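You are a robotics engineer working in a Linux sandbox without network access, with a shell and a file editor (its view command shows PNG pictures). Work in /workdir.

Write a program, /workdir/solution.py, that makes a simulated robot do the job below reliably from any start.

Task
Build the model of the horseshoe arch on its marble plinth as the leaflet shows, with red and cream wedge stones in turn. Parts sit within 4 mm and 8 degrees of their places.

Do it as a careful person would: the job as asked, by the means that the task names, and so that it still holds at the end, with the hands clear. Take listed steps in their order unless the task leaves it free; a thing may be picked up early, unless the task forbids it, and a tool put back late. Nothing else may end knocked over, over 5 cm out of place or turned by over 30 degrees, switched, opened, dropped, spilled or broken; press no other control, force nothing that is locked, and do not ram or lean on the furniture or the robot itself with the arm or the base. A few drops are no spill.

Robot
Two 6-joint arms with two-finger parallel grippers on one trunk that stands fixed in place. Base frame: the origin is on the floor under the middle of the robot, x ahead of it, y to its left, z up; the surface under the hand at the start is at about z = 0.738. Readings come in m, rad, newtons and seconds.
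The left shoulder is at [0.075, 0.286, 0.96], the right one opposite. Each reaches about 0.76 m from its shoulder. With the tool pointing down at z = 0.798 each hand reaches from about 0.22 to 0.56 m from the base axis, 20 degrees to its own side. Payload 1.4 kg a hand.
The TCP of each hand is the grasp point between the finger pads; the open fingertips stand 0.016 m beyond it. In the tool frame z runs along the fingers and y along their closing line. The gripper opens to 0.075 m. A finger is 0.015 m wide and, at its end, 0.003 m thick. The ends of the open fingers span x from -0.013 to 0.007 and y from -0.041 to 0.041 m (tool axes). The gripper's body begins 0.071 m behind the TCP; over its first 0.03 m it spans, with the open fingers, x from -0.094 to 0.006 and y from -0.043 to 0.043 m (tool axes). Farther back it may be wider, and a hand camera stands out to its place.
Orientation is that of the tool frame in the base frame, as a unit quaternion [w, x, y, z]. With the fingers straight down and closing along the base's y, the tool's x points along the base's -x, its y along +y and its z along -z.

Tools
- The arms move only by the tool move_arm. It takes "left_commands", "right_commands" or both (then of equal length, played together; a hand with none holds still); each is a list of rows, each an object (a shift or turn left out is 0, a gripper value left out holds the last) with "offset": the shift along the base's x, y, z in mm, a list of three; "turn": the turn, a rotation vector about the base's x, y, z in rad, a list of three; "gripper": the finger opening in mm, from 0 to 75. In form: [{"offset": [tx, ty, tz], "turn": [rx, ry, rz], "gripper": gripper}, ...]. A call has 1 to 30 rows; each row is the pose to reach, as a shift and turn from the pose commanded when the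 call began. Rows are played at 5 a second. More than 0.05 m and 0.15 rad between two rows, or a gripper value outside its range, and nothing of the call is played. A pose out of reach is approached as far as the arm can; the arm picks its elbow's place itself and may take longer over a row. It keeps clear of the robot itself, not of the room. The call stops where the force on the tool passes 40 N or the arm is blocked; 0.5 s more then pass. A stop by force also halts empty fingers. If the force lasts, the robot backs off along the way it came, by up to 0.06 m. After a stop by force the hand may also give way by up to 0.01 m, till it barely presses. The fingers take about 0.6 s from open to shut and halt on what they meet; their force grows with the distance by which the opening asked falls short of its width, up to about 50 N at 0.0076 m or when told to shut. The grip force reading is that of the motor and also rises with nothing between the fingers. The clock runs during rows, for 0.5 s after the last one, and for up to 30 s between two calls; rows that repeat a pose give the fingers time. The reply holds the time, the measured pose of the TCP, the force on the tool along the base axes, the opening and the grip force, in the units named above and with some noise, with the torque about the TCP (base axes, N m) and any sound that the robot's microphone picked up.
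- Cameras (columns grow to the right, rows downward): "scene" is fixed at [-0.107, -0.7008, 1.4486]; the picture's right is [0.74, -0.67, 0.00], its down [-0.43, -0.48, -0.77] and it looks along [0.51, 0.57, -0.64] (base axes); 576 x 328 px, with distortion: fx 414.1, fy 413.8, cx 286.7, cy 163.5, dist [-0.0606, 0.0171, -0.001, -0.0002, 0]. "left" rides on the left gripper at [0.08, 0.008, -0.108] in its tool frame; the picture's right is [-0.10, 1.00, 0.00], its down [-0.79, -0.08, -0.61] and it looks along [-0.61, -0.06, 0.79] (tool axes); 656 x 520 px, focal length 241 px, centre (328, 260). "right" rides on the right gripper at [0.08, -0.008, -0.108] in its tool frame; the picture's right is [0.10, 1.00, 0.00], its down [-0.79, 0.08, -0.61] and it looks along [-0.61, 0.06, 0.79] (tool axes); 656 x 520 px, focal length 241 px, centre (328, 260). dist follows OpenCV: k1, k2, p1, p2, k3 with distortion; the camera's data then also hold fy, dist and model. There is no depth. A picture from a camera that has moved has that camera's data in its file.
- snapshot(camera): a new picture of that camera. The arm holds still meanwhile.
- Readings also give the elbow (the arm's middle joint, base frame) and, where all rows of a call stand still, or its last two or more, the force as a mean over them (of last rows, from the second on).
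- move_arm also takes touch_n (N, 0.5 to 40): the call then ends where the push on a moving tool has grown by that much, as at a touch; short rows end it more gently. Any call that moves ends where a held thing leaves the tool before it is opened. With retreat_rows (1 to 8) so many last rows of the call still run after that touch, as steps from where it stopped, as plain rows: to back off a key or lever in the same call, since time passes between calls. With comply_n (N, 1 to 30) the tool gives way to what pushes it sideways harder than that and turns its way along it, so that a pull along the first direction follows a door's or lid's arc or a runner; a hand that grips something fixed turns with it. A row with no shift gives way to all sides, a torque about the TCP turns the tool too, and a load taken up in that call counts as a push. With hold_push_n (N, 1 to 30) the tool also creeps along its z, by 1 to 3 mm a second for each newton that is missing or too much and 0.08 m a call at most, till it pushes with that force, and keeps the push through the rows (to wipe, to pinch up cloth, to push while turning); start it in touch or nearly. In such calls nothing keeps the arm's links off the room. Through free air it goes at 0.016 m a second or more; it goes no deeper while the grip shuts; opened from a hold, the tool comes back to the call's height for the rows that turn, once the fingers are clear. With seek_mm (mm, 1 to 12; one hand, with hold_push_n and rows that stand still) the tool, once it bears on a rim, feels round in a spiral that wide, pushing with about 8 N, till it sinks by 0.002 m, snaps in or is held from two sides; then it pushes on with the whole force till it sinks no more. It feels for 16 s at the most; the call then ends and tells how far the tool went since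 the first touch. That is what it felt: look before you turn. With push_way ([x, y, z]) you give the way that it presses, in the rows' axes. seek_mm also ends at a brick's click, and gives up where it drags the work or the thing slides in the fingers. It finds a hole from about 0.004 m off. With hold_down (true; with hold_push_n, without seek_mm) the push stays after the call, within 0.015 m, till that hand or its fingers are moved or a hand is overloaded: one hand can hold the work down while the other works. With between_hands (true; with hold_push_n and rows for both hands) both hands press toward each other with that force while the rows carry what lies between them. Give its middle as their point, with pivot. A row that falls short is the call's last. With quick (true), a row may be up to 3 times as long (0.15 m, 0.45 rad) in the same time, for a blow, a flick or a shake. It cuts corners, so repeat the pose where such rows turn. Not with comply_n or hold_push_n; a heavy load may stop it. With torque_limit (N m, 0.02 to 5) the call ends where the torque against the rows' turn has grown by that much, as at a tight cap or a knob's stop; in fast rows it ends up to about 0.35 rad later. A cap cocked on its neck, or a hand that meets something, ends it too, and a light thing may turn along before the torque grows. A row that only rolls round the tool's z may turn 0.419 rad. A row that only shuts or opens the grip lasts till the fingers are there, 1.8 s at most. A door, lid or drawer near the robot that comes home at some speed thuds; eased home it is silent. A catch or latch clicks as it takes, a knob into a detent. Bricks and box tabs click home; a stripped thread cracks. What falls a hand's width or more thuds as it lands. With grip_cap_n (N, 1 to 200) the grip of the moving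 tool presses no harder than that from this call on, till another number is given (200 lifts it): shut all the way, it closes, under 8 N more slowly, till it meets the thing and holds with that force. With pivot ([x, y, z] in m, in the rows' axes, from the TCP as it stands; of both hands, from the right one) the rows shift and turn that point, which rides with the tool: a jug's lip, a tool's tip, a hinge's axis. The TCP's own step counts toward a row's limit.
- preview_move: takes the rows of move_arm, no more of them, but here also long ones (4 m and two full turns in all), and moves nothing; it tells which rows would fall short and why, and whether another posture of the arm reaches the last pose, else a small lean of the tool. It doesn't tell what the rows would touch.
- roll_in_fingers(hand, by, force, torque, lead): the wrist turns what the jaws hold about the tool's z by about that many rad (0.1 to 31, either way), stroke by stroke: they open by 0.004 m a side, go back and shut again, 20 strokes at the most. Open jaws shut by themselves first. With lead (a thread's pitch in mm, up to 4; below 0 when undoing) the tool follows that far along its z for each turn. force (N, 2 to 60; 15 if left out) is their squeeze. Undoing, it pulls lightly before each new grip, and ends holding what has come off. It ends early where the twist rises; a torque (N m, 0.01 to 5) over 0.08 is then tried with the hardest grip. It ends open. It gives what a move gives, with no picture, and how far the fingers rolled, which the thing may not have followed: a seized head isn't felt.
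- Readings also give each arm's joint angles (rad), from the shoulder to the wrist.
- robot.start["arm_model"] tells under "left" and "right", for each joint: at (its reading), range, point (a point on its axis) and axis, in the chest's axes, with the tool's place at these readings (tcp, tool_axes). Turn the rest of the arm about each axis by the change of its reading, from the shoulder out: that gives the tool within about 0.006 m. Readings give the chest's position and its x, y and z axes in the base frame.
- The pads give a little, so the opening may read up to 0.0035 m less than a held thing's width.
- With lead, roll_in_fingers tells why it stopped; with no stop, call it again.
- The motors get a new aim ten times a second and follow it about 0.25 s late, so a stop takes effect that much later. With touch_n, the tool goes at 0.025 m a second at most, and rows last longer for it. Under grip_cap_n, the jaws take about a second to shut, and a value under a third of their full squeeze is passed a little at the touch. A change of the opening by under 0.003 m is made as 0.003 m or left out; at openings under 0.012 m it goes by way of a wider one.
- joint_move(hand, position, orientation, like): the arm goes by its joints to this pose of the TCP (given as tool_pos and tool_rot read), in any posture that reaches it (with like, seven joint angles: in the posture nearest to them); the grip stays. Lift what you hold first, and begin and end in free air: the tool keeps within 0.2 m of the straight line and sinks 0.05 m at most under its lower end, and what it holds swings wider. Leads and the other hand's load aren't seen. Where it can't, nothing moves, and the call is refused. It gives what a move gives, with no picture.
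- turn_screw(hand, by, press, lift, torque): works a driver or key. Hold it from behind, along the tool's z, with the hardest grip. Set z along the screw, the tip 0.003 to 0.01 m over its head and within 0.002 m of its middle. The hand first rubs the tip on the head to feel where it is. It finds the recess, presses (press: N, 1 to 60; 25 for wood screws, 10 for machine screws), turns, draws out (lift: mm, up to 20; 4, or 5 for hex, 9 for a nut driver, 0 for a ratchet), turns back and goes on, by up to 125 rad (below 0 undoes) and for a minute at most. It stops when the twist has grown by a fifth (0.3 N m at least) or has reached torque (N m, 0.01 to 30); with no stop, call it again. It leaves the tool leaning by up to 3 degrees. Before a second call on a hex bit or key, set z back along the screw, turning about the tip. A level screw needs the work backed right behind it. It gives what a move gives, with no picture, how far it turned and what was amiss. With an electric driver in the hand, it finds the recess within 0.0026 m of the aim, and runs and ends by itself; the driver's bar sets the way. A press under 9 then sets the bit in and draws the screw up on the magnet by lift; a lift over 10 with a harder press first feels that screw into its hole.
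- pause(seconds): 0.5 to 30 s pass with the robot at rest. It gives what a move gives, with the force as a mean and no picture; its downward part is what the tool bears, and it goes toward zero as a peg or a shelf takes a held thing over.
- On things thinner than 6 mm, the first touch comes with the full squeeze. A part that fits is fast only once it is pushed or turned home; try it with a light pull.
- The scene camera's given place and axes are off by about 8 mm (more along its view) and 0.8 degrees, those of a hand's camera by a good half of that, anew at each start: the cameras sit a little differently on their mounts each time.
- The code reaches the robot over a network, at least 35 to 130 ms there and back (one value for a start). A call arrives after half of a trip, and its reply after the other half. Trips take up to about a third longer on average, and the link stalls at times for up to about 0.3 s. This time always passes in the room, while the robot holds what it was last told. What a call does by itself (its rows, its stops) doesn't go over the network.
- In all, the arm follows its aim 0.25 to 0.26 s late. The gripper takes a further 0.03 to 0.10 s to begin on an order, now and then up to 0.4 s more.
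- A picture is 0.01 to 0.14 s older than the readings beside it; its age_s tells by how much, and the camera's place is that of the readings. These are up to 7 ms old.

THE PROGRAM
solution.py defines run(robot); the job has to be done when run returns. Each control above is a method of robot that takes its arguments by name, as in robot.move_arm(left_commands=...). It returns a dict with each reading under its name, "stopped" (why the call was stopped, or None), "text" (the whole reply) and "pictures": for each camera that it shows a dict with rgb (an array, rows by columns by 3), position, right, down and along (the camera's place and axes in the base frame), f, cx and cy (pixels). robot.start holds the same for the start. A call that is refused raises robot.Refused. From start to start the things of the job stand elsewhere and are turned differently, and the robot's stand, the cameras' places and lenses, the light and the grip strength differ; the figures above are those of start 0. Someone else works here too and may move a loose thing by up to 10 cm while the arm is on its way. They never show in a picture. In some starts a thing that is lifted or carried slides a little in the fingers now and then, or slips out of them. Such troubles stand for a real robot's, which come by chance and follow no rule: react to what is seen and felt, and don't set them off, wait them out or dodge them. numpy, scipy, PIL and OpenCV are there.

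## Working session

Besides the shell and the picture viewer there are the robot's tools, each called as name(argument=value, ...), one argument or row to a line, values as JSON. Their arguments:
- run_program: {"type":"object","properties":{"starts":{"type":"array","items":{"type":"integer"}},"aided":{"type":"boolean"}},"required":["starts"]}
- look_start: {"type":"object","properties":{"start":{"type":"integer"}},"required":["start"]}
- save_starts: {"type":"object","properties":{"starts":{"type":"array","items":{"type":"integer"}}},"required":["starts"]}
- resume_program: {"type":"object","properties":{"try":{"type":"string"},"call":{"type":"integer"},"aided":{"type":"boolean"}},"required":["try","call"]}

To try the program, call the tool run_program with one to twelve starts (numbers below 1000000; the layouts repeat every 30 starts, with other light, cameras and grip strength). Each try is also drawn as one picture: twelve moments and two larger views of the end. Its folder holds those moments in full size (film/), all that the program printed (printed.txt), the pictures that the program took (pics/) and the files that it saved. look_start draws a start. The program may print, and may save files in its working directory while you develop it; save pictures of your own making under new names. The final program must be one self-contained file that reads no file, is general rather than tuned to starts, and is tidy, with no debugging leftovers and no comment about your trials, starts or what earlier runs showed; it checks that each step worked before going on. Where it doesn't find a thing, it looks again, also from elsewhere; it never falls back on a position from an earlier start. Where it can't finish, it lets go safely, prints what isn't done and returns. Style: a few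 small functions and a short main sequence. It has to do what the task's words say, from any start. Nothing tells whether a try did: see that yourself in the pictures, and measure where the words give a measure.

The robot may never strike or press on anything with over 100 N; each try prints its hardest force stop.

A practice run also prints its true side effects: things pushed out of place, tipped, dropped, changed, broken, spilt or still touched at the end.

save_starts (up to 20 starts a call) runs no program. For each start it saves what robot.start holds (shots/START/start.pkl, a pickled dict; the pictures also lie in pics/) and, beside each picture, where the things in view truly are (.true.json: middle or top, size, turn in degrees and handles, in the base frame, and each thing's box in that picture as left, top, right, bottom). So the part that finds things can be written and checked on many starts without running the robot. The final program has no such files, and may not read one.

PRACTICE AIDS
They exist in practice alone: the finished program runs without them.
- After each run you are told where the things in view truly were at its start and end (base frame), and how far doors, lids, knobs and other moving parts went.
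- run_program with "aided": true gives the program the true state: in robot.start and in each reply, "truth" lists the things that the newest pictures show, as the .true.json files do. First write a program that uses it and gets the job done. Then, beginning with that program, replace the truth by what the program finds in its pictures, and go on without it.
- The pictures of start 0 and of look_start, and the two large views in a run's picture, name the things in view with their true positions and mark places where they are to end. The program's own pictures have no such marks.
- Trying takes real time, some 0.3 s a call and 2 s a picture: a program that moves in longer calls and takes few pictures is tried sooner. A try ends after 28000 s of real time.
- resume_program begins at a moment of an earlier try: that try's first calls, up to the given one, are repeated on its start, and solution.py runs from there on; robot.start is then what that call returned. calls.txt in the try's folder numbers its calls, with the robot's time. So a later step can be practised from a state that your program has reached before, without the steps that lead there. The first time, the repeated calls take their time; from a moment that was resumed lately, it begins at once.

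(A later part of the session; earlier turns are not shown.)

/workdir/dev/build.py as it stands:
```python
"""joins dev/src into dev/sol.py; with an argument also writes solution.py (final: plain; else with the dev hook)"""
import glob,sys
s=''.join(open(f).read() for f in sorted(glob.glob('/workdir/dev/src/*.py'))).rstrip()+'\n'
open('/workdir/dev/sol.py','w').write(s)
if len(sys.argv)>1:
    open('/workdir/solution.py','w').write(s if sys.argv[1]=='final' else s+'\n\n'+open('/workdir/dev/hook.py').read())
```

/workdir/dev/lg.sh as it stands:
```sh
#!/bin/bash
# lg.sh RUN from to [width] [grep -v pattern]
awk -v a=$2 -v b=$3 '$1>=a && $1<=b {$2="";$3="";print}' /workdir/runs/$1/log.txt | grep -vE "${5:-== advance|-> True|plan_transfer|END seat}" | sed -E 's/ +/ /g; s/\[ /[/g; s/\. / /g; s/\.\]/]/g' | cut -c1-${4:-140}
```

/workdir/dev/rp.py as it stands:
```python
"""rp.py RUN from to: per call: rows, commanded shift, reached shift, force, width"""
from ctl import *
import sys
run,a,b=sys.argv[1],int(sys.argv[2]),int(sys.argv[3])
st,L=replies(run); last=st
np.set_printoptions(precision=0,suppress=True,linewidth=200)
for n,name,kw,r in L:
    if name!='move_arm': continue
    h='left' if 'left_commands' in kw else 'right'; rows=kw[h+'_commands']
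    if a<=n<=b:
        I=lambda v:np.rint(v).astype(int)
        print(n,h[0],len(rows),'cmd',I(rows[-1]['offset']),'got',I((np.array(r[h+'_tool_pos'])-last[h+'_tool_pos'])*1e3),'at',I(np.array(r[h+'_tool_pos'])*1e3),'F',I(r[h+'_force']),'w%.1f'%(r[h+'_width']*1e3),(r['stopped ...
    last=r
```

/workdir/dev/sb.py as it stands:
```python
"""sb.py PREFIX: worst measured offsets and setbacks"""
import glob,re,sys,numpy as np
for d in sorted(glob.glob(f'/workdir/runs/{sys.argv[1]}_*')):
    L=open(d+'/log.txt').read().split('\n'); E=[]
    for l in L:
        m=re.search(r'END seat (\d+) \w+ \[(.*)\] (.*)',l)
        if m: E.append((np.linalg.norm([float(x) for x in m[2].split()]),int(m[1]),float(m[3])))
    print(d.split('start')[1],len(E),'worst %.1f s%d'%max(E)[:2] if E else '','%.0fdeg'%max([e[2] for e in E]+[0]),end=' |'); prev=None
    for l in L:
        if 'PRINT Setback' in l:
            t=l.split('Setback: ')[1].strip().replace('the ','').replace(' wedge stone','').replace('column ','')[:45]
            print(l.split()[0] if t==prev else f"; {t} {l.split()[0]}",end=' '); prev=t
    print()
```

View /workdir/tmp/m.png

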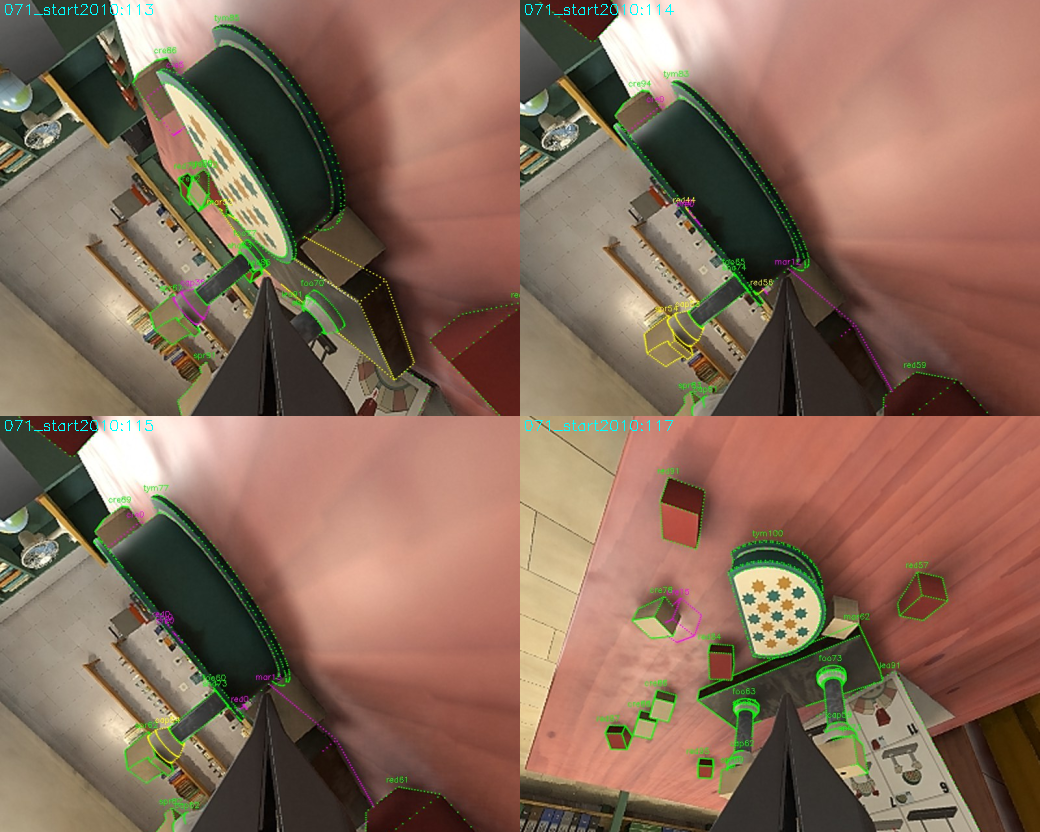

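```bash
cd /workdir/dev; export OMP_NUM_THREADS=1; cp cfg0.json cfg.json; rm -f ../STOP; python build.py x; wc -l ../solution.py; tail -8 ../solution.py; cp -r src ../tmp/src_071
```

```text
2299 ../solution.py
    builder.persist(builder.clear_hands, 1)
    builder.report()


import sys as _sys
_sys.path.insert(0, '/workdir/dev')
import hooks as _hooks
run = _hooks.install(globals())
```

run_program(
  starts=[324,325,326,327,328,329,330,331,332,333,334,335],
)

```text
start 324: the program ran to its end; ended at 1158 s after 542 calls; force stops 0; side effects: none; picture: runs/072_start324/film.png
truly, at the start (base frame, m): marble plinth middle [0.483, -0.076, 0.816], turned -84.0 degrees; column foot middle [0.373, 0.273, 0.744], turned -141.0 degrees; column shaft middle [0.443, 0.221, 0.771], turned 25.0 degrees; column capital middle [0.572, 0.123, 0.748], turned 116.0 degrees; springer block middle [0.361, 0.363, 0.754], turned 26.0 degrees; column foot middle [0.434, -0.449, 0.744], turned -145.0 degrees; column shaft middle [0.511, -0.253, 0.771], turned 77.0 degrees; column capital middle [0.624, -0.403, 0.748], turned -141.0 degrees; springer block middle [0.423, -0.534, 0.754], turned -116.0 degrees; tympanum panel middle [0.264, 0.313, 0.781], turned 84.0 degrees; red wedge stone middle [0.414, 0.111, 0.749], turned -112.0 degrees; cream wedge stone middle [0.375, -0.226, 0.749], turned -58.0 degrees; red wedge stone middle [0.474, 0.148, 0.749], turned -70.0 degrees; cream wedge stone middle [0.411, -0.362, 0.749], turned -122.0 degrees; red wedge stone middle [0.381, -0.065, 0.749], turned -87.0 degrees; cream wedge stone middle [0.294, 0.049, 0.749], turned -113.0 degrees
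truly, at the end (base frame, m): marble plinth middle [0.465, -0.081, 0.816], turned -92.0 degrees; column foot middle [0.467, -0.009, 0.766], turned 169.0 degrees; column shaft middle [0.467, -0.009, 0.809], turned 10.0 degrees; column capital middle [0.467, -0.009, 0.856], turned 96.0 degrees; springer block middle [0.467, -0.013, 0.886], turned 88.0 degrees; column foot middle [0.463, -0.153, 0.766], turned -74.0 degrees; column shaft middle [0.463, -0.153, 0.809], turned 98.0 degrees; column capital middle [0.463, -0.153, 0.856], turned -96.0 degrees; springer block middle [0.463, -0.149, 0.886], turned -91.0 degrees; tympanum panel middle [0.464, -0.081, 0.921], turned 88.0 degrees; red wedge stone middle [0.462, -0.129, 0.96], turned 88.0 degrees; cream wedge stone middle [0.465, -0.056, 0.973], turned 88.0 degrees; red wedge stone middle [0.467, -0.008, 0.917], turned -92.0 degrees; cream wedge stone middle [0.461, -0.145, 0.941], turned -92.0 degrees; red wedge stone middle [0.464, -0.082, 0.978], turned 88.0 degrees; cream wedge stone middle [0.466, -0.017, 0.941], turned -92.0 degrees
0 setbacks; calls 542 pics 186 cpu 154 MB 261 real 1303; The arch is built.

start 325: the program ran to its end; ended at 1171 s after 556 calls; force stops 0; side effects: none; picture: runs/072_start325/film.png
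truly, at the start (base frame, m): marble plinth middle [0.488, 0.066, 0.814], turned -92.0 degrees; column foot middle [0.544, 0.56, 0.742], turned 123.0 degrees; column shaft middle [0.403, 0.186, 0.769], turned 7.0 degrees; column capital middle [0.368, 0.25, 0.746], turned -1.0 degrees; springer block middle [0.59, 0.224, 0.752], turned -152.0 degrees; column foot middle [0.549, -0.331, 0.742], turned 179.0 degrees; column shaft middle [0.349, -0.26, 0.769], turned -156.0 degrees; column capital middle [0.457, -0.201, 0.746], turned 86.0 degrees; springer block middle [0.584, -0.064, 0.752], turned -167.0 degrees; tympanum panel middle [0.535, 0.411, 0.778], turned 159.0 degrees; red wedge stone middle [0.436, 0.331, 0.746], turned -90.0 degrees; cream wedge stone middle [0.477, -0.121, 0.746], turned -69.0 degrees; red wedge stone middle [0.6, 0.297, 0.746], turned -85.0 degrees; cream wedge stone middle [0.389, -0.097, 0.746], turned -70.0 degrees; red wedge stone middle [0.393, 0.038, 0.746], turned -82.0 degrees; cream wedge stone middle [0.459, 0.238, 0.746], turned -103.0 degrees
truly, at the end (base frame, m): marble plinth middle [0.488, 0.066, 0.814], turned -92.0 degrees; column foot middle [0.49, 0.138, 0.764], turned 75.0 degrees; column shaft middle [0.49, 0.138, 0.807], turned 7.0 degrees; column capital middle [0.49, 0.137, 0.854], turned 30.0 degrees; springer block middle [0.49, 0.134, 0.884], turned 88.0 degrees; column foot middle [0.485, -0.006, 0.764], turned 77.0 degrees; column shaft middle [0.485, -0.007, 0.807], turned -72.0 degrees; column capital middle [0.485, -0.007, 0.854], turned 101.0 degrees; springer block middle [0.485, -0.002, 0.884], turned -92.0 degrees; tympanum panel middle [0.487, 0.065, 0.918], turned 88.0 degrees; red wedge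 stone middle [0.489, 0.139, 0.914], turned -92.0 degrees; cream wedge stone middle [0.487, 0.091, 0.97], turned 88.0 degrees; red wedge stone middle [0.487, 0.066, 0.975], turned -92.0 degrees; cream wedge stone middle [0.485, 0.001, 0.938], turned -92.0 degrees; red wedge stone middle [0.488, 0.113, 0.958], turned 88.0 degrees; cream wedge stone middle [0.486, 0.04, 0.971], turned 87.0 degrees
0 setbacks; calls 556 pics 197 cpu 156 MB 274 real 1323; The arch is built.

start 326: the program ran to its end; ended at 1148 s after 545 calls; force stops 0; side effects: none; picture: runs/072_start326/film.png
truly, at the start (base frame, m): marble plinth middle [0.46, 0.018, 0.816], turned -89.0 degrees; column foot middle [0.278, 0.117, 0.744], turned -109.0 degrees; column shaft middle [0.596, 0.4, 0.771], turned -144.0 degrees; column capital middle [0.429, 0.295, 0.749], turned 176.0 degrees; springer block middle [0.555, 0.179, 0.754], turned 167.0 degrees; column foot middle [0.573, -0.323, 0.744], turned 58.0 degrees; column shaft middle [0.343, -0.107, 0.771], turned -104.0 degrees; column capital middle [0.346, -0.274, 0.749], turned 86.0 degrees; springer block middle [0.437, -0.426, 0.754], turned -13.0 degrees; tympanum panel middle [0.634, 0.285, 0.781], turned 109.0 degrees; red wedge stone middle [0.276, 0.195, 0.749], turned -71.0 degrees; cream wedge stone middle [0.406, -0.161, 0.749], turned -86.0 degrees; red wedge stone middle [0.494, 0.288, 0.749], turned -88.0 degrees; cream wedge stone middle [0.421, -0.319, 0.749], turned -69.0 degrees; red wedge stone middle [0.287, -0.049, 0.749], turned -106.0 degrees; cream wedge stone middle [0.344, 0.234, 0.749], turned -72.0 degrees
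truly, at the end (base frame, m): marble plinth middle [0.46, 0.018, 0.816], turned -89.0 degrees; column foot middle [0.459, 0.091, 0.766], turned 83.0 degrees; column shaft middle [0.46, 0.09, 0.809], turned 173.0 degrees; column capital middle [0.459, 0.091, 0.856], turned 107.0 degrees; springer block middle [0.459, 0.086, 0.886], turned 91.0 degrees; column foot middle [0.461, -0.054, 0.766], turned -130.0 degrees; column shaft middle [0.461, -0.054, 0.809], turned -117.0 degrees; column capital middle [0.46, -0.054, 0.856], turned 176.0 degrees; springer block middle [0.46, -0.05, 0.886], turned -91.0 degrees; tympanum panel middle [0.46, 0.018, 0.921], turned 91.0 degrees; red wedge stone middle [0.459, 0.018, 0.978], turned 91.0 degrees; cream wedge stone middle [0.459, 0.044, 0.973], turned 91.0 degrees; red wedge stone middle [0.458, 0.092, 0.917], turned -89.0 degrees; cream wedge stone middle [0.46, -0.047, 0.941], turned -90.0 degrees; red wedge stone middle [0.461, -0.057, 0.917], turned -89.0 degrees; cream wedge stone middle [0.458, 0.083, 0.941], turned -89.0 degrees
2 setbacks; calls 545 pics 197 cpu 165 MB 258 real 1432; The arch is built.

start 327: the program ran to its end; ended at 1015 s after 379 calls; force stops 0; side effects: none; picture: runs/072_start327/film.png
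truly, at the start (base frame, m): marble plinth middle [0.592, 0.118, 0.83], turned -93.0 degrees; column foot middle [0.69, 0.055, 0.758], turned -77.0 degrees; column shaft middle [0.641, 0.525, 0.785], turned 172.0 degrees; column capital middle [0.728, 0.544, 0.762], turned 0.0 degrees; springer block middle [0.555, 0.358, 0.768], turned -177.0 degrees; column foot middle [0.475, -0.204, 0.758], turned -136.0 degrees; column shaft middle [0.754, 0.151, 0.785], turned -174.0 degrees; column capital middle [0.711, -0.201, 0.762], turned -139.0 degrees; springer block middle [0.516, -0.304, 0.768], turned 99.0 degrees; tympanum panel middle [0.532, 0.509, 0.794], turned -121.0 degrees; red wedge stone middle [0.476, 0.321, 0.762], turned -86.0 degrees; cream wedge stone middle [0.545, -0.064, 0.762], turned -96.0 degrees; red wedge stone middle [0.76, 0.368, 0.762], turned -79.0 degrees; cream wedge stone middle [0.557, -0.153, 0.762], turned -99.0 degrees; red wedge stone middle [0.461, 0.049, 0.762], turned -82.0 degrees; cream wedge stone middle [0.631, 0.304, 0.762], turned -92.0 degrees
truly, at the end (base frame, m): marble plinth middle [0.548, 0.123, 0.83], turned -77.0 degrees; column foot middle [0.532, 0.193, 0.78], turned -80.0 degrees; column shaft middle [0.531, 0.193, 0.823], turned 116.0 degrees; column capital middle [0.727, 0.526, 0.767], turned -9.0 degrees; springer block middle [0.555, 0.358, 0.768], turned -177.0 degrees; column foot middle [0.563, 0.052, 0.78], turned -81.0 degrees; column shaft middle [0.563, 0.053, 0.823], turned 177.0 degrees; column capital middle [0.563, 0.052, 0.87], turned -117.0 degrees; springer block middle [0.516, -0.304, 0.768], turned 99.0 degrees; tympanum panel middle [0.532, 0.509, 0.794], turned -121.0 degrees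; red wedge stone middle [0.476, 0.321, 0.762], turned -86.0 degrees; cream wedge stone middle [0.545, -0.064, 0.762], turned -96.0 degrees; red wedge stone middle [0.713, 0.325, 0.762], turned -78.0 degrees; cream wedge stone middle [0.557, -0.153, 0.762], turned -99.0 degrees; red wedge stone middle [0.461, 0.049, 0.762], turned -82.0 degrees; cream wedge stone middle [0.631, 0.304, 0.762], turned -92.0 degrees
8 setbacks; calls 379 pics 104 cpu 275 MB 788 real 1149; Not in place: column capital, springer block, springer block, tympanum panel, red wedge stone, red wedge stone, cream wedge stone, cream wedge stone, red wedge stone, red wedge stone, cream wedge stone, cream wedge stone, red wedge stone

start 328: the program ran to its end; ended at 1210 s after 572 calls; force stops 0; side effects: none; picture: runs/072_start328/film.png
truly, at the start (base frame, m): marble plinth middle [0.483, -0.019, 0.826], turned -97.0 degrees; column foot middle [0.736, 0.287, 0.754], turned 162.0 degrees; column shaft middle [0.63, 0.017, 0.781], turned 77.0 degrees; column capital middle [0.559, 0.182, 0.758], turned 122.0 degrees; springer block middle [0.362, 0.263, 0.764], turned -29.0 degrees; column foot middle [0.612, -0.047, 0.754], turned 66.0 degrees; column shaft middle [0.497, -0.265, 0.781], turned -17.0 degrees; column capital middle [0.761, -0.378, 0.758], turned -22.0 degrees; springer block middle [0.63, -0.281, 0.764], turned -93.0 degrees; tympanum panel middle [0.483, 0.375, 0.79], turned -104.0 degrees; red wedge stone middle [0.335, 0.193, 0.758], turned -94.0 degrees; cream wedge stone middle [0.421, -0.192, 0.758], turned -102.0 degrees; red wedge stone middle [0.551, 0.273, 0.758], turned -64.0 degrees; cream wedge stone middle [0.473, -0.345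, 0.758], turned -67.0 degrees; red wedge stone middle [0.384, -0.04, 0.758], turned -80.0 degrees; cream wedge stone middle [0.341, 0.125, 0.758], turned -60.0 degrees
truly, at the end (base frame, m): marble plinth middle [0.483, -0.019, 0.826], turned -97.0 degrees; column foot middle [0.491, 0.053, 0.776], turned 143.0 degrees; column shaft middle [0.492, 0.052, 0.819], turned 94.0 degrees; column capital middle [0.491, 0.052, 0.866], turned 119.0 degrees; springer block middle [0.491, 0.048, 0.896], turned 83.0 degrees; column foot middle [0.474, -0.091, 0.776], turned 44.0 degrees; column shaft middle [0.474, -0.09, 0.819], turned -1.0 degrees; column capital middle [0.474, -0.091, 0.866], turned 1.0 degrees; springer block middle [0.474, -0.087, 0.896], turned -97.0 degrees; tympanum panel middle [0.482, -0.019, 0.93], turned 83.0 degrees; red wedge stone middle [0.49, 0.055, 0.926], turned -97.0 degrees; cream wedge stone middle [0.474, -0.083, 0.95], turned -97.0 degrees; red wedge stone middle [0.475, -0.067, 0.969], turned 83.0 degrees; cream wedge stone middle [0.49, 0.046, 0.95], turned 83.0 degrees; red wedge stone middle [0.482, -0.018, 0.987], turned 83.0 degrees; cream wedge stone middle [0.479, -0.045, 0.982], turned -97.0 degrees
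0 setbacks; calls 572 pics 204 cpu 167 MB 272 real 1401; The arch is built.

start 329: the program ran to its end; ended at 1173 s after 548 calls; force stops 0; side effects: none; picture: runs/072_start329/film.png
truly, at the start (base frame, m): marble plinth middle [0.483, 0.071, 0.812], turned -85.0 degrees; column foot middle [0.627, 0.095, 0.74], turned 114.0 degrees; column shaft middle [0.301, 0.334, 0.767], turned 150.0 degrees; column capital middle [0.486, 0.439, 0.744], turned -114.0 degrees; springer block middle [0.559, 0.491, 0.75], turned 36.0 degrees; column foot middle [0.606, -0.004, 0.74], turned 72.0 degrees; column shaft middle [0.512, -0.201, 0.767], turned 81.0 degrees; column capital middle [0.401, -0.242, 0.744], turned -109.0 degrees; springer block middle [0.741, -0.235, 0.75], turned -57.0 degrees; tympanum panel middle [0.414, 0.341, 0.777], turned 10.0 degrees; red wedge stone middle [0.341, 0.258, 0.745], turned -75.0 degrees; cream wedge stone middle [0.417, -0.129, 0.745], turned -101.0 degrees; red wedge stone middle [0.509, 0.264, 0.745], turned -122.0 degrees; cream wedge stone middle [0.48, -0.29, 0.745], turned -89.0 degrees; red wedge stone middle [0.33, -0.003, 0.745], turned -92.0 degrees; cream wedge stone middle [0.334, 0.169, 0.745], turned -106.0 degrees
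truly, at the end (base frame, m): marble plinth middle [0.483, 0.071, 0.812], turned -85.0 degrees; column foot middle [0.476, 0.143, 0.762], turned 135.0 degrees; column shaft middle [0.477, 0.143, 0.805], turned -154.0 degrees; column capital middle [0.476, 0.143, 0.852], turned -154.0 degrees; springer block middle [0.488, 0.004, 0.882], turned -86.0 degrees; column foot middle [0.489, -0.001, 0.762], turned 65.0 degrees; column shaft middle [0.488, -0.001, 0.805], turned 98.0 degrees; column capital middle [0.488, -0.001, 0.852], turned -120.0 degrees; springer block middle [0.477, 0.139, 0.882], turned 95.0 degrees; tympanum panel middle [0.483, 0.071, 0.917], turned -85.0 degrees; red wedge stone middle [0.477, 0.144, 0.913], turned -86.0 degrees; cream wedge stone middle [0.486, 0.046, 0.969], turned 94.0 degrees; red wedge stone middle [0.483, 0.071, 0.974], turned 95.0 degrees; cream wedge stone middle [0.481, 0.097, 0.969], turned 95.0 degrees; red wedge stone middle [0.489, -0.002, 0.913], turned -86.0 degrees; cream wedge stone middle [0.478, 0.135, 0.937], turned -85.0 degrees
0 setbacks; calls 548 pics 197 cpu 167 MB 270 real 1395; The arch is built.

start 330: the program ran to its end; ended at 1061 s after 514 calls; force stops 0; side effects: none; picture: runs/072_start330/film.png
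truly, at the start (base frame, m): marble plinth middle [0.475, -0.041, 0.823], turned 88.0 degrees; column foot middle [0.228, 0.153, 0.751], turned -4.0 degrees; column shaft middle [0.297, -0.111, 0.778], turned -164.0 degrees; column capital middle [0.319, 0.173, 0.755], turned 177.0 degrees; springer block middle [0.588, 0.163, 0.761], turned 98.0 degrees; column foot middle [0.558, -0.441, 0.751], turned -87.0 degrees; column shaft middle [0.418, -0.517, 0.778], turned -31.0 degrees; column capital middle [0.407, -0.227, 0.755], turned -112.0 degrees; springer block middle [0.375, -0.37, 0.761], turned -90.0 degrees; tympanum panel middle [0.506, 0.279, 0.787], turned 20.0 degrees; red wedge stone middle [0.243, 0.079, 0.756], turned -70.0 degrees; cream wedge stone middle [0.338, -0.203, 0.756], turned -78.0 degrees; red wedge stone middle [0.481, 0.166, 0.756], turned -64.0 degrees; cream wedge stone middle [0.337, -0.277, 0.756], turned -79.0 degrees; red wedge stone middle [0.361, -0.052, 0.756], turned -58.0 degrees; cream wedge stone middle [0.387, 0.066, 0.756], turned -92.0 degrees
truly, at the end (base frame, m): marble plinth middle [0.475, -0.041, 0.823], turned 88.0 degrees; column foot middle [0.478, 0.031, 0.773], turned 135.0 degrees; column shaft middle [0.472, -0.113, 0.816], turned 132.0 degrees; column capital middle [0.477, 0.031, 0.863], turned -123.0 degrees; springer block middle [0.476, 0.027, 0.893], turned 88.0 degrees; column foot middle [0.473, -0.113, 0.773], turned 165.0 degrees; column shaft middle [0.477, 0.031, 0.816], turned 46.0 degrees; column capital middle [0.472, -0.113, 0.863], turned -99.0 degrees; springer block middle [0.472, -0.109, 0.893], turned -92.0 degrees; tympanum panel middle [0.474, -0.04, 0.928], turned -91.0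 degrees; red wedge stone middle [0.475, -0.041, 0.984], turned -91.0 degrees; cream wedge stone middle [0.474, -0.015, 0.98], turned 89.0 degrees; red wedge stone middle [0.476, 0.033, 0.924], turned -91.0 degrees; cream wedge stone middle [0.472, -0.105, 0.948], turned -92.0 degrees; red wedge stone middle [0.473, -0.088, 0.967], turned -92.0 degrees; cream wedge stone middle [0.473, -0.066, 0.98], turned 89.0 degrees
0 setbacks; calls 514 pics 181 cpu 142 MB 272 real 1247; The arch is built.

start 331: the program ran to its end; ended at 1096 s after 515 calls; force stops 0; side effects: none; picture: runs/072_start331/film.png
truly, at the start (base frame, m): marble plinth middle [0.447, -0.021, 0.816], turned -95.0 degrees; column foot middle [0.582, 0.044, 0.744], turned -99.0 degrees; column shaft middle [0.546, 0.325, 0.771], turned 74.0 degrees; column capital middle [0.479, 0.362, 0.749], turned -179.0 degrees; springer block middle [0.611, 0.193, 0.754], turned 98.0 degrees; column foot middle [0.51, -0.407, 0.744], turned 81.0 degrees; column shaft middle [0.37, -0.371, 0.771], turned -121.0 degrees; column capital middle [0.514, -0.343, 0.749], turned 96.0 degrees; springer block middle [0.372, -0.453, 0.754], turned -112.0 degrees; tympanum panel middle [0.325, 0.33, 0.781], turned 11.0 degrees; red wedge stone middle [0.313, 0.151, 0.749], turned -74.0 degrees; cream wedge stone middle [0.44, -0.25, 0.749], turned -57.0 degrees; red wedge stone middle [0.55, 0.226, 0.749], turned -90.0 degrees; cream wedge stone middle [0.311, -0.282, 0.749], turned -117.0 degrees; red wedge stone middle [0.341, -0.131, 0.749], turned -100.0 degrees; cream wedge stone middle [0.383, 0.208, 0.749], turned -118.0 degrees
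truly, at the end (base frame, m): marble plinth middle [0.447, -0.021, 0.816], turned -95.0 degrees; column foot middle [0.454, 0.051, 0.766], turned -92.0 degrees; column shaft middle [0.453, 0.051, 0.809], turned 37.0 degrees; column capital middle [0.454, 0.05, 0.856], turned 174.0 degrees; springer block middle [0.453, 0.047, 0.886], turned 84.0 degrees; column foot middle [0.441, -0.093, 0.766], turned 119.0 degrees; column shaft middle [0.441, -0.093, 0.809], turned -84.0 degrees; column capital middle [0.441, -0.094, 0.856], turned 131.0 degrees; springer block middle [0.441, -0.089, 0.886], turned -95.0 degrees; tympanum panel middle [0.447, -0.022, 0.921], turned 85.0 degrees; red wedge stone middle [0.454, 0.051, 0.917], turned -96.0 degrees; cream wedge stone middle [0.449, 0.003, 0.973], turned 85.0 degrees; red wedge stone middle [0.443, -0.069, 0.961], turned 84.0 degrees; cream wedge stone middle [0.44, -0.086, 0.941], turned -96.0 degrees; red wedge stone middle [0.44, -0.095, 0.917], turned -96.0 degrees; cream wedge stone middle [0.444, -0.047, 0.973], turned 84.0 degrees
0 setbacks; calls 515 pics 181 cpu 139 MB 275 real 1251; The arch is built.

start 332: the program ran to its end; ended at 1608 s after 732 calls; force stops 0; side effects: none; picture: runs/072_start332/film.png
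truly, at the start (base frame, m): marble plinth middle [0.524, 0.047, 0.815], turned -125.0 degrees; column foot middle [0.528, 0.404, 0.743], turned 124.0 degrees; column shaft middle [0.435, 0.453, 0.77], turned -6.0 degrees; column capital middle [0.703, 0.401, 0.747], turned -175.0 degrees; springer block middle [0.488, 0.231, 0.753], turned -147.0 degrees; column foot middle [0.387, -0.338, 0.743], turned 179.0 degrees; column shaft middle [0.622, -0.165, 0.77], turned 109.0 degrees; column capital middle [0.636, -0.225, 0.747], turned 172.0 degrees; springer block middle [0.487, -0.139, 0.753], turned 59.0 degrees; tympanum panel middle [0.432, 0.538, 0.779], turned -159.0 degrees; red wedge stone middle [0.358, 0.217, 0.748], turned -110.0 degrees; cream wedge stone middle [0.396, -0.14, 0.748], turned -82.0 degrees; red wedge stone middle [0.629, 0.322, 0.748], turned -123.0 degrees; cream wedge stone middle [0.426, -0.248, 0.748], turned -110.0 degrees; red wedge stone middle [0.336, 0.019, 0.748], turned -74.0 degrees; cream wedge stone middle [0.455, 0.315, 0.748], turned -107.0 degrees
truly, at the end (base frame, m): marble plinth middle [0.488, 0.068, 0.815], turned -143.0 degrees; column foot middle [0.546, 0.111, 0.765], turned -47.0 degrees; column shaft middle [0.431, 0.024, 0.808], turned -65.0 degrees; column capital middle [0.545, 0.111, 0.855], turned 153.0 degrees; springer block middle [0.434, 0.027, 0.885], turned -142.0 degrees; column shaft middle [0.546, 0.111, 0.808], turned 122.0 degrees; column capital middle [0.431, 0.024, 0.855], turned -154.0 degrees; springer block middle [0.542, 0.109, 0.885], turned 37.0 degrees; tympanum panel middle [0.488, 0.069, 0.92], turned -143.0 degrees; red wedge stone middle [0.548, 0.115, 0.916], turned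 -143.0 degrees; cream wedge stone middle [0.509, 0.084, 0.972], turned 37.0 degrees; red wedge stone middle [0.45, 0.04, 0.959], turned -143.0 degrees; cream wedge stone middle [0.437, 0.031, 0.939], turned -143.0 degrees; red wedge stone middle [0.488, 0.069, 0.976], turned 37.0 degrees; cream wedge stone middle [0.54, 0.108, 0.939], turned -143.0 degrees; red wedge stone middle [0.526, 0.098, 0.959], turned 37.0 degrees
4 setbacks; calls 732 pics 249 cpu 277 MB 274 real 1800; The arch is built.

start 333: the program ran to its end; ended at 1618 s after 749 calls; force stops 0; side effects: none; picture: runs/072_start333/film.png
truly, at the start (base frame, m): marble plinth middle [0.605, 0.116, 0.825], turned -84.0 degrees; column foot middle [0.584, 0.389, 0.753], turned -99.0 degrees; column shaft middle [0.393, 0.157, 0.78], turned 53.0 degrees; column capital middle [0.647, 0.545, 0.757], turned -156.0 degrees; springer block middle [0.5, 0.45, 0.763], turned -152.0 degrees; column foot middle [0.719, -0.263, 0.753], turned -75.0 degrees; column shaft middle [0.563, -0.122, 0.78], turned 64.0 degrees; column capital middle [0.639, -0.168, 0.757], turned -146.0 degrees; springer block middle [0.561, -0.206, 0.763], turned 109.0 degrees; tympanum panel middle [0.478, 0.583, 0.789], turned 141.0 degrees; red wedge stone middle [0.465, 0.278, 0.757], turned -118.0 degrees; cream wedge stone middle [0.45, 0.036, 0.757], turned -63.0 degrees; red wedge stone middle [0.636, 0.342, 0.757], turned -95.0 degrees; cream wedge stone middle [0.487, -0.165, 0.757], turned -81.0 degrees; red wedge stone middle [0.461, 0.13, 0.757], turned -74.0 degrees; cream wedge stone middle [0.567, 0.31, 0.757], turned -120.0 degrees
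truly, at the end (base frame, m): marble plinth middle [0.493, 0.111, 0.825], turned -82.0 degrees; column foot middle [0.484, 0.182, 0.775], turned -119.0 degrees; column shaft middle [0.484, 0.183, 0.818], turned 75.0 degrees; column capital middle [0.484, 0.183, 0.865], turned 137.0 degrees; springer block middle [0.485, 0.178, 0.895], turned 97.0 degrees; column foot middle [0.503, 0.039, 0.775], turned -50.0 degrees; column shaft middle [0.503, 0.039, 0.818], turned 79.0 degrees; column capital middle [0.503, 0.039, 0.865], turned -108.0 degrees; springer block middle [0.502, 0.043, 0.895], turned -82.0 degrees; tympanum panel middle [0.494, 0.11, 0.929], turned 98.0 degrees; red wedge stone middle [0.483, 0.183, 0.925], turned -81.0 degrees; cream wedge stone middle [0.502, 0.046, 0.949], turned -83.0 degrees; red wedge stone middle [0.494, 0.11, 0.986], turned 98.0 degrees; cream wedge stone middle [0.485, 0.174, 0.949], turned 98.0 degrees; red wedge stone middle [0.5, 0.063, 0.969], turned -83.0 degrees; cream wedge stone middle [0.497, 0.085, 0.982], turned 98.0 degrees
3 setbacks; calls 749 pics 249 cpu 226 MB 284 real 1791; The arch is built.

start 334: the program ran to its end; ended at 1632 s after 744 calls; force stops 0; side effects: none; picture: runs/072_start334/film.png
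truly, at the start (base frame, m): marble plinth middle [0.606, 0.048, 0.829], turned -92.0 degrees; column foot middle [0.571, 0.539, 0.757], turned -80.0 degrees; column shaft middle [0.417, 0.317, 0.784], turned 56.0 degrees; column capital middle [0.608, 0.324, 0.761], turned -128.0 degrees; springer block middle [0.648, 0.498, 0.767], turned 34.0 degrees; column foot middle [0.607, -0.146, 0.757], turned 99.0 degrees; column shaft middle [0.663, -0.346, 0.784], turned -106.0 degrees; column capital middle [0.63, -0.245, 0.761], turned -58.0 degrees; springer block middle [0.646, -0.433, 0.767], turned 55.0 degrees; tympanum panel middle [0.502, 0.357, 0.793], turned 115.0 degrees; red wedge stone middle [0.452, 0.197, 0.761], turned -102.0 degrees; cream wedge stone middle [0.521, -0.167, 0.761], turned -109.0 degrees; red wedge stone middle [0.612, 0.232, 0.761], turned -79.0 degrees; cream wedge stone middle [0.436, -0.245, 0.761], turned -104.0 degrees; red wedge stone middle [0.467, -0.005, 0.761], turned -83.0 degrees; cream wedge stone middle [0.513, 0.219, 0.761], turned -95.0 degrees
truly, at the end (base frame, m): marble plinth middle [0.486, 0.055, 0.829], turned -94.0 degrees; column foot middle [0.491, 0.127, 0.779], turned -133.0 degrees; column shaft middle [0.492, 0.127, 0.822], turned 26.0 degrees; column capital middle [0.491, 0.127, 0.869], turned -163.0 degrees; springer block middle [0.482, -0.013, 0.899], turned -94.0 degrees; column foot middle [0.481, -0.017, 0.779], turned 109.0 degrees; column shaft middle [0.481, -0.017, 0.822], turned -78.0 degrees; column capital middle [0.481, -0.017, 0.869], turned -17.0 degrees; springer block middle [0.491, 0.123, 0.899], turned 86.0 degrees; tympanum panel middle [0.486, 0.055, 0.933], turned 86.0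 degrees; red wedge stone middle [0.484, 0.008, 0.973], turned 86.0 degrees; cream wedge stone middle [0.488, 0.081, 0.986], turned 86.0 degrees; red wedge stone middle [0.49, 0.13, 0.929], turned -94.0 degrees; cream wedge stone middle [0.482, -0.009, 0.953], turned -94.0 degrees; red wedge stone middle [0.482, -0.018, 0.929], turned -94.0 degrees; cream wedge stone middle [0.49, 0.12, 0.953], turned -93.0 degrees
2 setbacks; calls 744 pics 245 cpu 225 MB 282 real 1796; The arch is built.

start 335: the program ran to its end; ended at 1786 s after 831 calls; force stops 0; side effects: none; picture: runs/072_start335/film.png
truly, at the start (base frame, m): marble plinth middle [0.584, -0.007, 0.829], turned -85.0 degrees; column foot middle [0.685, -0.041, 0.757], turned -113.0 degrees; column shaft middle [0.683, 0.13, 0.784], turned 67.0 degrees; column capital middle [0.579, 0.254, 0.761], turned 169.0 degrees; springer block middle [0.664, 0.337, 0.767], turned -134.0 degrees; column foot middle [0.765, -0.161, 0.757], turned 139.0 degrees; column shaft middle [0.577, -0.399, 0.784], turned 70.0 degrees; column capital middle [0.793, -0.328, 0.761], turned -138.0 degrees; springer block middle [0.646, -0.32, 0.767], turned 53.0 degrees; tympanum panel middle [0.42, 0.299, 0.794], turned -87.0 degrees; red wedge stone middle [0.436, 0.184, 0.762], turned -92.0 degrees; cream wedge stone middle [0.559, -0.195, 0.762], turned -119.0 degrees; red wedge stone middle [0.658, 0.204, 0.762], turned -112.0 degrees; cream wedge stone middle [0.572, -0.319, 0.762], turned -87.0 degrees; red wedge stone middle [0.477, -0.052, 0.762], turned -55.0 degrees; cream wedge stone middle [0.446, 0.106, 0.762], turned -103.0 degrees
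truly, at the end (base frame, m): marble plinth middle [0.474, -0.019, 0.829], turned -84.0 degrees; column foot middle [0.467, 0.052, 0.779], turned -129.0 degrees; column shaft middle [0.466, 0.053, 0.822], turned 39.0 degrees; column capital middle [0.467, 0.053, 0.869], turned 113.0 degrees; springer block middle [0.481, -0.086, 0.899], turned -84.0 degrees; column foot middle [0.482, -0.091, 0.779], turned 133.0 degrees; column shaft middle [0.482, -0.091, 0.822], turned 100.0 degrees; column capital middle [0.482, -0.09, 0.869], turned 17.0 degrees; springer block middle [0.467, 0.048, 0.899], turned 95.0 degrees; tympanum panel middle [0.473, -0.019, 0.934], turned -84.0 degrees; red wedge stone middle [0.466, 0.055, 0.93], turned -84.0 degrees; cream wedge stone middle [0.48, -0.083, 0.954], turned -84.0 degrees; red wedge stone middle [0.473, -0.019, 0.991], turned 95.0 degrees; cream wedge stone middle [0.47, 0.006, 0.986], turned 96.0 degrees; red wedge stone middle [0.478, -0.067, 0.973], turned -84.0 degrees; cream wedge stone middle [0.466, 0.045, 0.954], turned -84.0 degrees
9 setbacks; calls 831 pics 268 cpu 301 MB 523 real 1973; The arch is built.
```

```bash
cd /workdir/dev; export OMP_NUM_THREADS=1; python sb.py 072 | cut -c1-260; grep -n "shove\|SETBACK\|free\|make_room\|set_aside\|pull_rod" ../runs/072_start327/log.txt | cut -c1-150
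```

```text
324 18 worst 2.0 s11 1deg |
325 18 worst 2.4 s15 5deg |
326 18 worst 2.0 s10 2deg |; capital is not where it was 140 ; capital slipped out of fingers 175 
327 5 worst 0.9 s3 0deg |; foot had to be shoved 115 ; red had to be shoved 137 ; capital had to be shoved 150 ; foot had to be shoved 164 ; capital had to be shoved 182 ; foot had to be shoved 196 ; capital had to be shoved 214 ; foot had to be shoved 231 
328 18 worst 2.4 s10 1deg |
329 18 worst 0.9 s9 2deg |
330 18 worst 1.4 s12 1deg |
331 18 worst 2.7 s16 2deg |
332 18 worst 2.6 s10 1deg |; springer block slipped out of fingers 278 ; red slid in fingers 494 ; red does not show where it was 660 670 
333 18 worst 1.6 s14 1deg |; capital is not where it was 292 ; hand does not get to its place 402 
334 18 worst 2.2 s10 2deg |; cream slipped out of fingers 513 
335 18 worst 2.9 s17 3deg |; foot had to be shoved 183 ; hand does not get to its place 190 ; capital had to be shoved 201 ; foot had to be shoved 214 236 ; model does not show where it was 495 501 ; red is not where it was 799 
34:  31    66   22   set_aside cream[501. 210.] 
49:  46   100   28   pull_rod -0.072 [-38.  -0.   0.] 
56:  66   144   31   pull_rod -0.072 [-30.  -8.   0.] 
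62:  85   180   33   pull_rod 0.072 [-10. -13.   0.] 
68: 105   220   36   shove foot[691.  36.] 
72: 115   263   53    !! SETBACK the column foot had to be shoved
73: 115   263   53  PRINT Setback: the column foot had to be shoved
83: 121   290   66   shove red[774. 346.] 
87: 137   338   76    !! SETBACK the red wedge stone had to be shoved
88: 137   338   76  PRINT Setback: the red wedge stone had to be shoved
98: 141   350   88   shove capital[749. 524.] 
102: 150   383   97    !! SETBACK the column capital had to be shoved
103: 150   383   97  PRINT Setback: the column capital had to be shoved
113: 154   393  108   shove foot[689.  42.] 
117: 164   445  131    !! SETBACK the column foot had to be shoved
118: 164   445  131  PRINT Setback: the column foot had to be shoved
128: 170   470  143   shove capital[750. 522.] 
133: 182   512  152    !! SETBACK the column capital had to be shoved
134: 182   512  152  PRINT Setback: the column capital had to be shoved
144: 186   520  161   shove foot[689.  42.] 
148: 196   566  178    !! SETBACK the column foot had to be shoved
149: 196   566  178  PRINT Setback: the column foot had to be shoved
159: 202   591  190   shove capital[752. 520.] 
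163: 214   633  203    !! SETBACK the column capital had to be shoved
164: 214   633  203  PRINT Setback: the column capital had to be shoved
174: 218   641  210   shove foot[687.  48.] 
178: 231   688  226    !! SETBACK the column foot had to be shoved
179: 231   688  226  PRINT Setback: the column foot had to be shoved
189: 238   714  236   shove capital[747. 505.] 
309: 378  1004  269  free capital[746. 505.] 
310: 378  1004  269   make_room capital[746. 505.] 
314: 378  1004  269   shove capital[746. 505.] 
```

View /workdir/runs/072_start327/film.png

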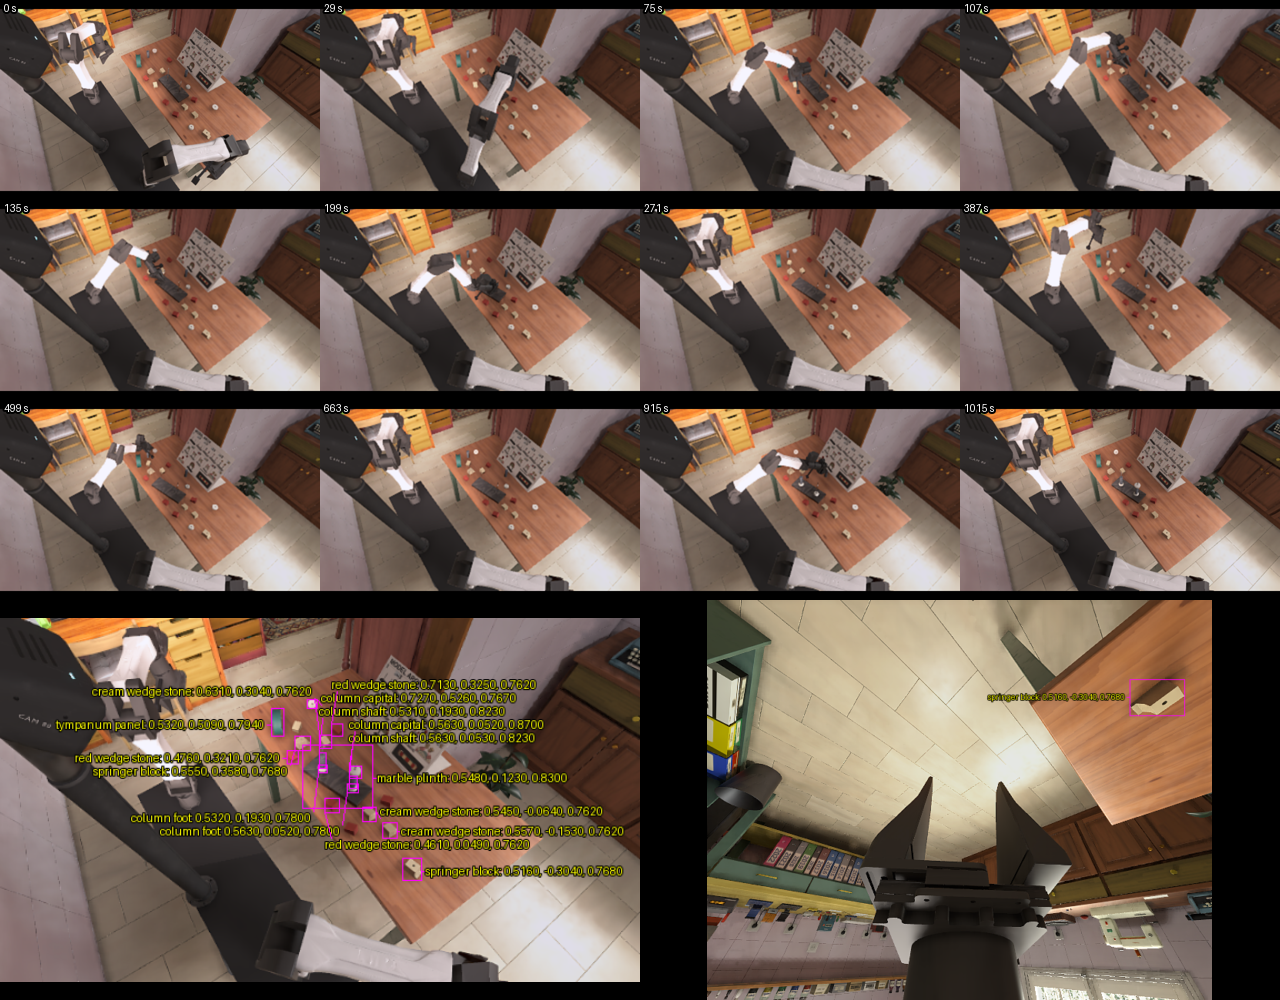

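```bash
cd /workdir/dev; export OMP_NUM_THREADS=1; sed -n 300,365p src/50_planning.py; python rp.py 072_start327 105 116; python rp.py 072_start327 141 151;  python rp.py 072_start327 170 183; ./lg.sh 072_start327 105 116 170;  ./lg.sh 072_start327 141 152 170; ./lg.sh 072_start327 170 183 170
```

```text
def cost_to_take(arms, part, others, T=None):
    stations = (swings_for if has_toppled(part) else sources_for)(arms, part, others, part.pose() if T is None else T)
    return min(station.check().costs.min() for station in stations)


def shoved(part, shift, lever):
    """Roughly the pose of a part after a push by the shift, so far to the left of its middle."""
    share = 1 / (1 + (lever / 0.058) ** 2)
    turn = -share * norm(shift) * lever / 0.058 ** 2
    return pose(part.middle() + share * shift, turn * Z) @ pose(-part.middle()) @ part.pose()


def cost_after_shove(arms, part, others, T):
    """The cost to take a part at pose T.  The lying panel may need more shoves, till its top faces an arm."""
    rays = [(apply(T, part.kind.shape.middle) - arm.socket[:3, 3]) * (1, 1, 0) for arm in arms]
    shoves = [40 * norm(turn_onto(ray, -T[:3, 2])) + 1500 * (norm(ray) - 0.52) ** 2 for ray in rays]
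    return min(cost_to_take(arms, part, others, T), 20 + min(shoves) if has_toppled(part) else np.inf)


def holds_for(arms, part, way, lever):
    """Places from which shut fingers can move a part that way: beside it, over its far edge, or in its bore."""
    body = apply(part.pose(), part.kind.shape.skin)
    under = np.r_[part.middle()[:2], body[:, 2].min()] + lever * np.cross(Z, way)
    body = body[body[:, 2] > under[2] + 5 * MM]
    brow = body[(body @ (Z - way) - np.abs((body - under) @ np.cross(way, Z))).argmax()]
    far_side = min(norm(arm.socket[:2, 3] - under[:2]) for arm in arms) + 2 * part.kind.shape.radius
    holds = [(BESIDE, under + (((body - under) @ way).min() - 0.013) * way)]
    if body[:, 2].max() < under[2] + 0.04 and far_side > 0.67 and not lever:
        holds += [(BROW, edge + (3 * Z - beyond * way) * MM)
                  for edge, beyond in ((brow, 13), (brow, 8), (brow, 4), (np.r_[part.pose()[:2, 3], brow[2]], 3))]
    return holds


def plan_shove(world, arms, part):
    """A station at a part, and the shift by which shut fingers bring the part within grasp from there."""
    others, body = surface(world.standing(part)), apply(part.pose(), part.kind.shape.skin)
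    room, beside, body = Room(others), Room(others, body), body[body[:, 2] > body[:, 2].min() + 5 * MM]
    gap, best = min(room.tree.query(body)[0].min(), 4 * MM) - MM, (np.inf, None, None)
    pushes = [(way, 0) for way in spins(Z, 16)[:, :3, 0]]
    pushes += [(raised(part.pose())[:3, 1], lever) for lever in (0.038, -0.038) if has_toppled(part)]  # these turn it
    for length, (way, lever) in product((0.03, 0.06, 0.1, 0.14), pushes):
        motion, shift = shoved(part, length * way, lever) @ inv(part.pose()), (length + 0.008) * way
        inside = world.inside(np.array([part.middle(), apply(motion, part.middle())]))
        if 60 * length > best[0] or inside[1] < min(inside[0], 0) or room.tree.query(
                np.linspace(body, apply(motion, body), 12)[:, ::4])[0].min() < gap:
            continue
        cost = 60 * length + cost_after_shove(arms, part, others, shoved(part, 0.8 * length * way, lever))
        for rank, (kind, place) in enumerate(holds_for(arms, part, way, lever)) if cost < best[0] else ():
            station = Station(kind, facing(place, way), arms, beside, cost=2 * rank)
            if cost + station.check().costs.min() - 4 < best[0]:
                path = (shift / 2, shift, shift + HOVER * Z)
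                station.costs += Station(kind, station.pose, arms, room, path).check().costs
                best = min(best, (cost + station.costs.min() - 6, station, shift), key=lambda plan: plan[0])
    return best[1:]


def blockers(world, arms, part):
    """Loose parts that have to go before this one can be taken."""
    staying = [thing for thing in world.standing() if thing not in world.loose()]
    going = []
    if np.isfinite(cost_to_take(arms, part, surface(staying))):
        for other in sorted(world.loose(), key=lambda other: -norm(other.middle() - part.middle()))[:-1]:
            far = norm(other.middle() - part.middle()) > 0.3
            free = far or np.isfinite(cost_to_take(arms, part, surface(staying + [other])))
            (staying if free else going).append(other)
106 l 21 cmd [-378  444  111] got [-376  444  114] at [ 181  496 1040] F [-1 -1 -3] w29.8  
107 r 29 cmd [ 483  543 -216] got [ 483  542 -213] at [702  29 832] F [ 0 -1  0] w0.0  
109 r 20 cmd [  0   1 -39] got [ -2   3 -42] at [700  32 791] F [ 5  2 -2] w0.0  
111 r 6 cmd [-13 -10 -36] got [ -3  -9 -18] at [697  23 773] F [ 5  3 -1] w0.0  
112 r 6 cmd [-9  8  0] got [-8  4 -3] at [689  27 770] F [4 2 0] w0.0  
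113 r 6 cmd [11 -4 39] got [ 0 -3 17] at [689  25 787] F [ 8  4 -3] w0.0  
114 r 2 cmd [-1  2 -2] got [-1  1 -1] at [688  26 786] F [0 0 0] w0.0  
115 r 7 cmd [ 0  0 40] got [-1  1 36] at [686  26 822] F [-8 -4  1] w0.0  
116 r 28 cmd [-471 -539  216] got [-466 -540  223] at [ 220 -514 1045] F [-2  4 -5] w0.0  
142 l 15 cmd [ 221  133 -151] got [ 220  136 -148] at [729 570 823] F [-6 -2  1] w0.0  
144 l 20 cmd [  0  -1 -41] got [  0  -2 -46] at [729 568 777] F [-12  -6   2] w0.0  
146 l 6 cmd [-21  -4 -40] got [-13  -1 -25] at [716 566 752] F [-2  0  2] w0.0  
147 l 8 cmd [ -5 -11   0] got [-5 -7 -1] at [712 560 751] F [0 0 0] w0.0  
148 l 8 cmd [ 6 11 42] got [-1  2 22] at [710 561 773] F [-10  -5   3] w0.0  
149 l 2 cmd [ 1 -2 -2] got [ 1 -1  1] at [712 560 775] F [ 3  2 -1] w0.0  
150 l 7 cmd [ 0  0 40] got [-1  0 39] at [711 560 814] F [ 2  2 -1] w0.0  
151 l 13 cmd [-151  -81  142] got [-149  -78  143] at [562 482 957] F [3 1 0] w0.0  
171 r 17 cmd [-309 -429   67] got [-305 -426   66] at [ 219 -512 1043] F [ 6 -3  4] w0.0  
172 l 20 cmd [ 553   74 -222] got [ 552   74 -217] at [733 572 825] F [11  6 -1] w0.0  
174 l 20 cmd [ -2   1 -39] got [ -3  -1 -49] at [730 571 776] F [ 3  2 -2] w0.0  
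176 l 14 cmd [-1  1  0] got [1 3 7] at [731 573 783] F [10  5 -3] w0.0  
178 l 6 cmd [-20  -5 -41] got [-13  -6 -29] at [718 567 754] F [12  6 -2] w0.0  
179 l 8 cmd [ -5 -11   0] got [-4 -6 -2] at [713 561 752] F [ 6  4 -2] w0.0  
180 l 8 cmd [ 7  7 42] got [-1  1 25] at [712 562 777] F [ 5  2 -2] w0.0  
181 l 2 cmd [ 1 -2 -2] got [ 0 -1  0] at [712 561 777] F [-3 -1  0] w0.0  
182 l 7 cmd [ 0  0 40] got [ 0  0 38] at [712 561 815] F [-2  0 -1] w0.0  
183 l 13 cmd [-152  -85  141] got [-150  -83  144] at [562 477 959] F [-9 -3 -3] w0.0  
105 pic28 l off [-2.3 0.4 -4.9] [6 4 1] w29.8 n18 mar 0.85/0.3 cre 0.72/0.4 red 0.84/1.0
105 fetch_shut_in
105 shove foot[691 36]
108 pic29 r off [1.6 -1.4 2.6] [-1 2 -10] w0.0 n18 mar 0.32/0.2 foo 0.77/1.0 red 0.54/0.5
110 pic30 r off [-0.2 1.5 0.4] [-1 -2 3] w0.0 n18 mar 0.07/0.0 foo 0.54/0.6 red 0.62/0.4
115 forget foot[679 32]
115 !! SETBACK the column foot had to be shoved
115 PRINT Setback: the column foot had to be shoved
115 look_at [679 32 763]
141 pic36 l off [-1.1 -3.7 1.2] [7 1 -4] w0.0 n18 mar 0.71/0.8 tym 1.00/1.0 spr 0.73/1.0
141 draw_plinth_near
141 plan_stand [left right] [595 104 738]
141 -> [553 104 738]
141 fetch_shut_in
141 shove capital[749 524]
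143 pic37 l off [-1.3 1.7 4.1] [7 5 -5] w0.0 n18 cap 0.74/1.0 sha 0.51/0.8
145 pic38 l off [-0.4 -1.9 -2.6] [-3 4 -2] w0.0 n18 cap 0.67/1.0 sha 0.47/0.8
150 forget capital[732 517]
150 !! SETBACK the column capital had to be shoved
150 PRINT Setback: the column capital had to be shoved
150 look_at [732 517 763]
152 pic39 l off [-0.6 4.2 -4.6] [-9 -2 11] w0.0 n18 tym 0.93/0.6 sha 0.81/1.0
152 look_at [750 521 750]
170 pic44 r off [-1.8 -3.1 1.4] [-5 2 -12] w0.0 n18 mar 0.76/1.0 cre 0.75/1.0 cre 0.82/0.6
170 draw_plinth_near
170 plan_stand [left right] [595 104 738]
170 -> [553 104 738]
170 fetch_shut_in
170 shove capital[750 522]
173 pic45 l off [0.9 0.3 2.9] [8 -2 -4] w0.0 n18 cap 0.75/1.0 sha 0.58/0.7
175 pic46 l off [-0.5 -3.2 -6.4] [-5 8 -2] w0.0 n18 cap 0.59/1.0 sha 0.48/0.8
177 pic47 l off [-0 -0.2 0.2] [-2 1 -1] w0.0 n18 cap 0.64/1.0 sha 0.50/0.7
182 forget capital[733 511]
182 !! SETBACK the column capital had to be shoved
182 PRINT Setback: the column capital had to be shoved
182 look_at [733 511 763]
```

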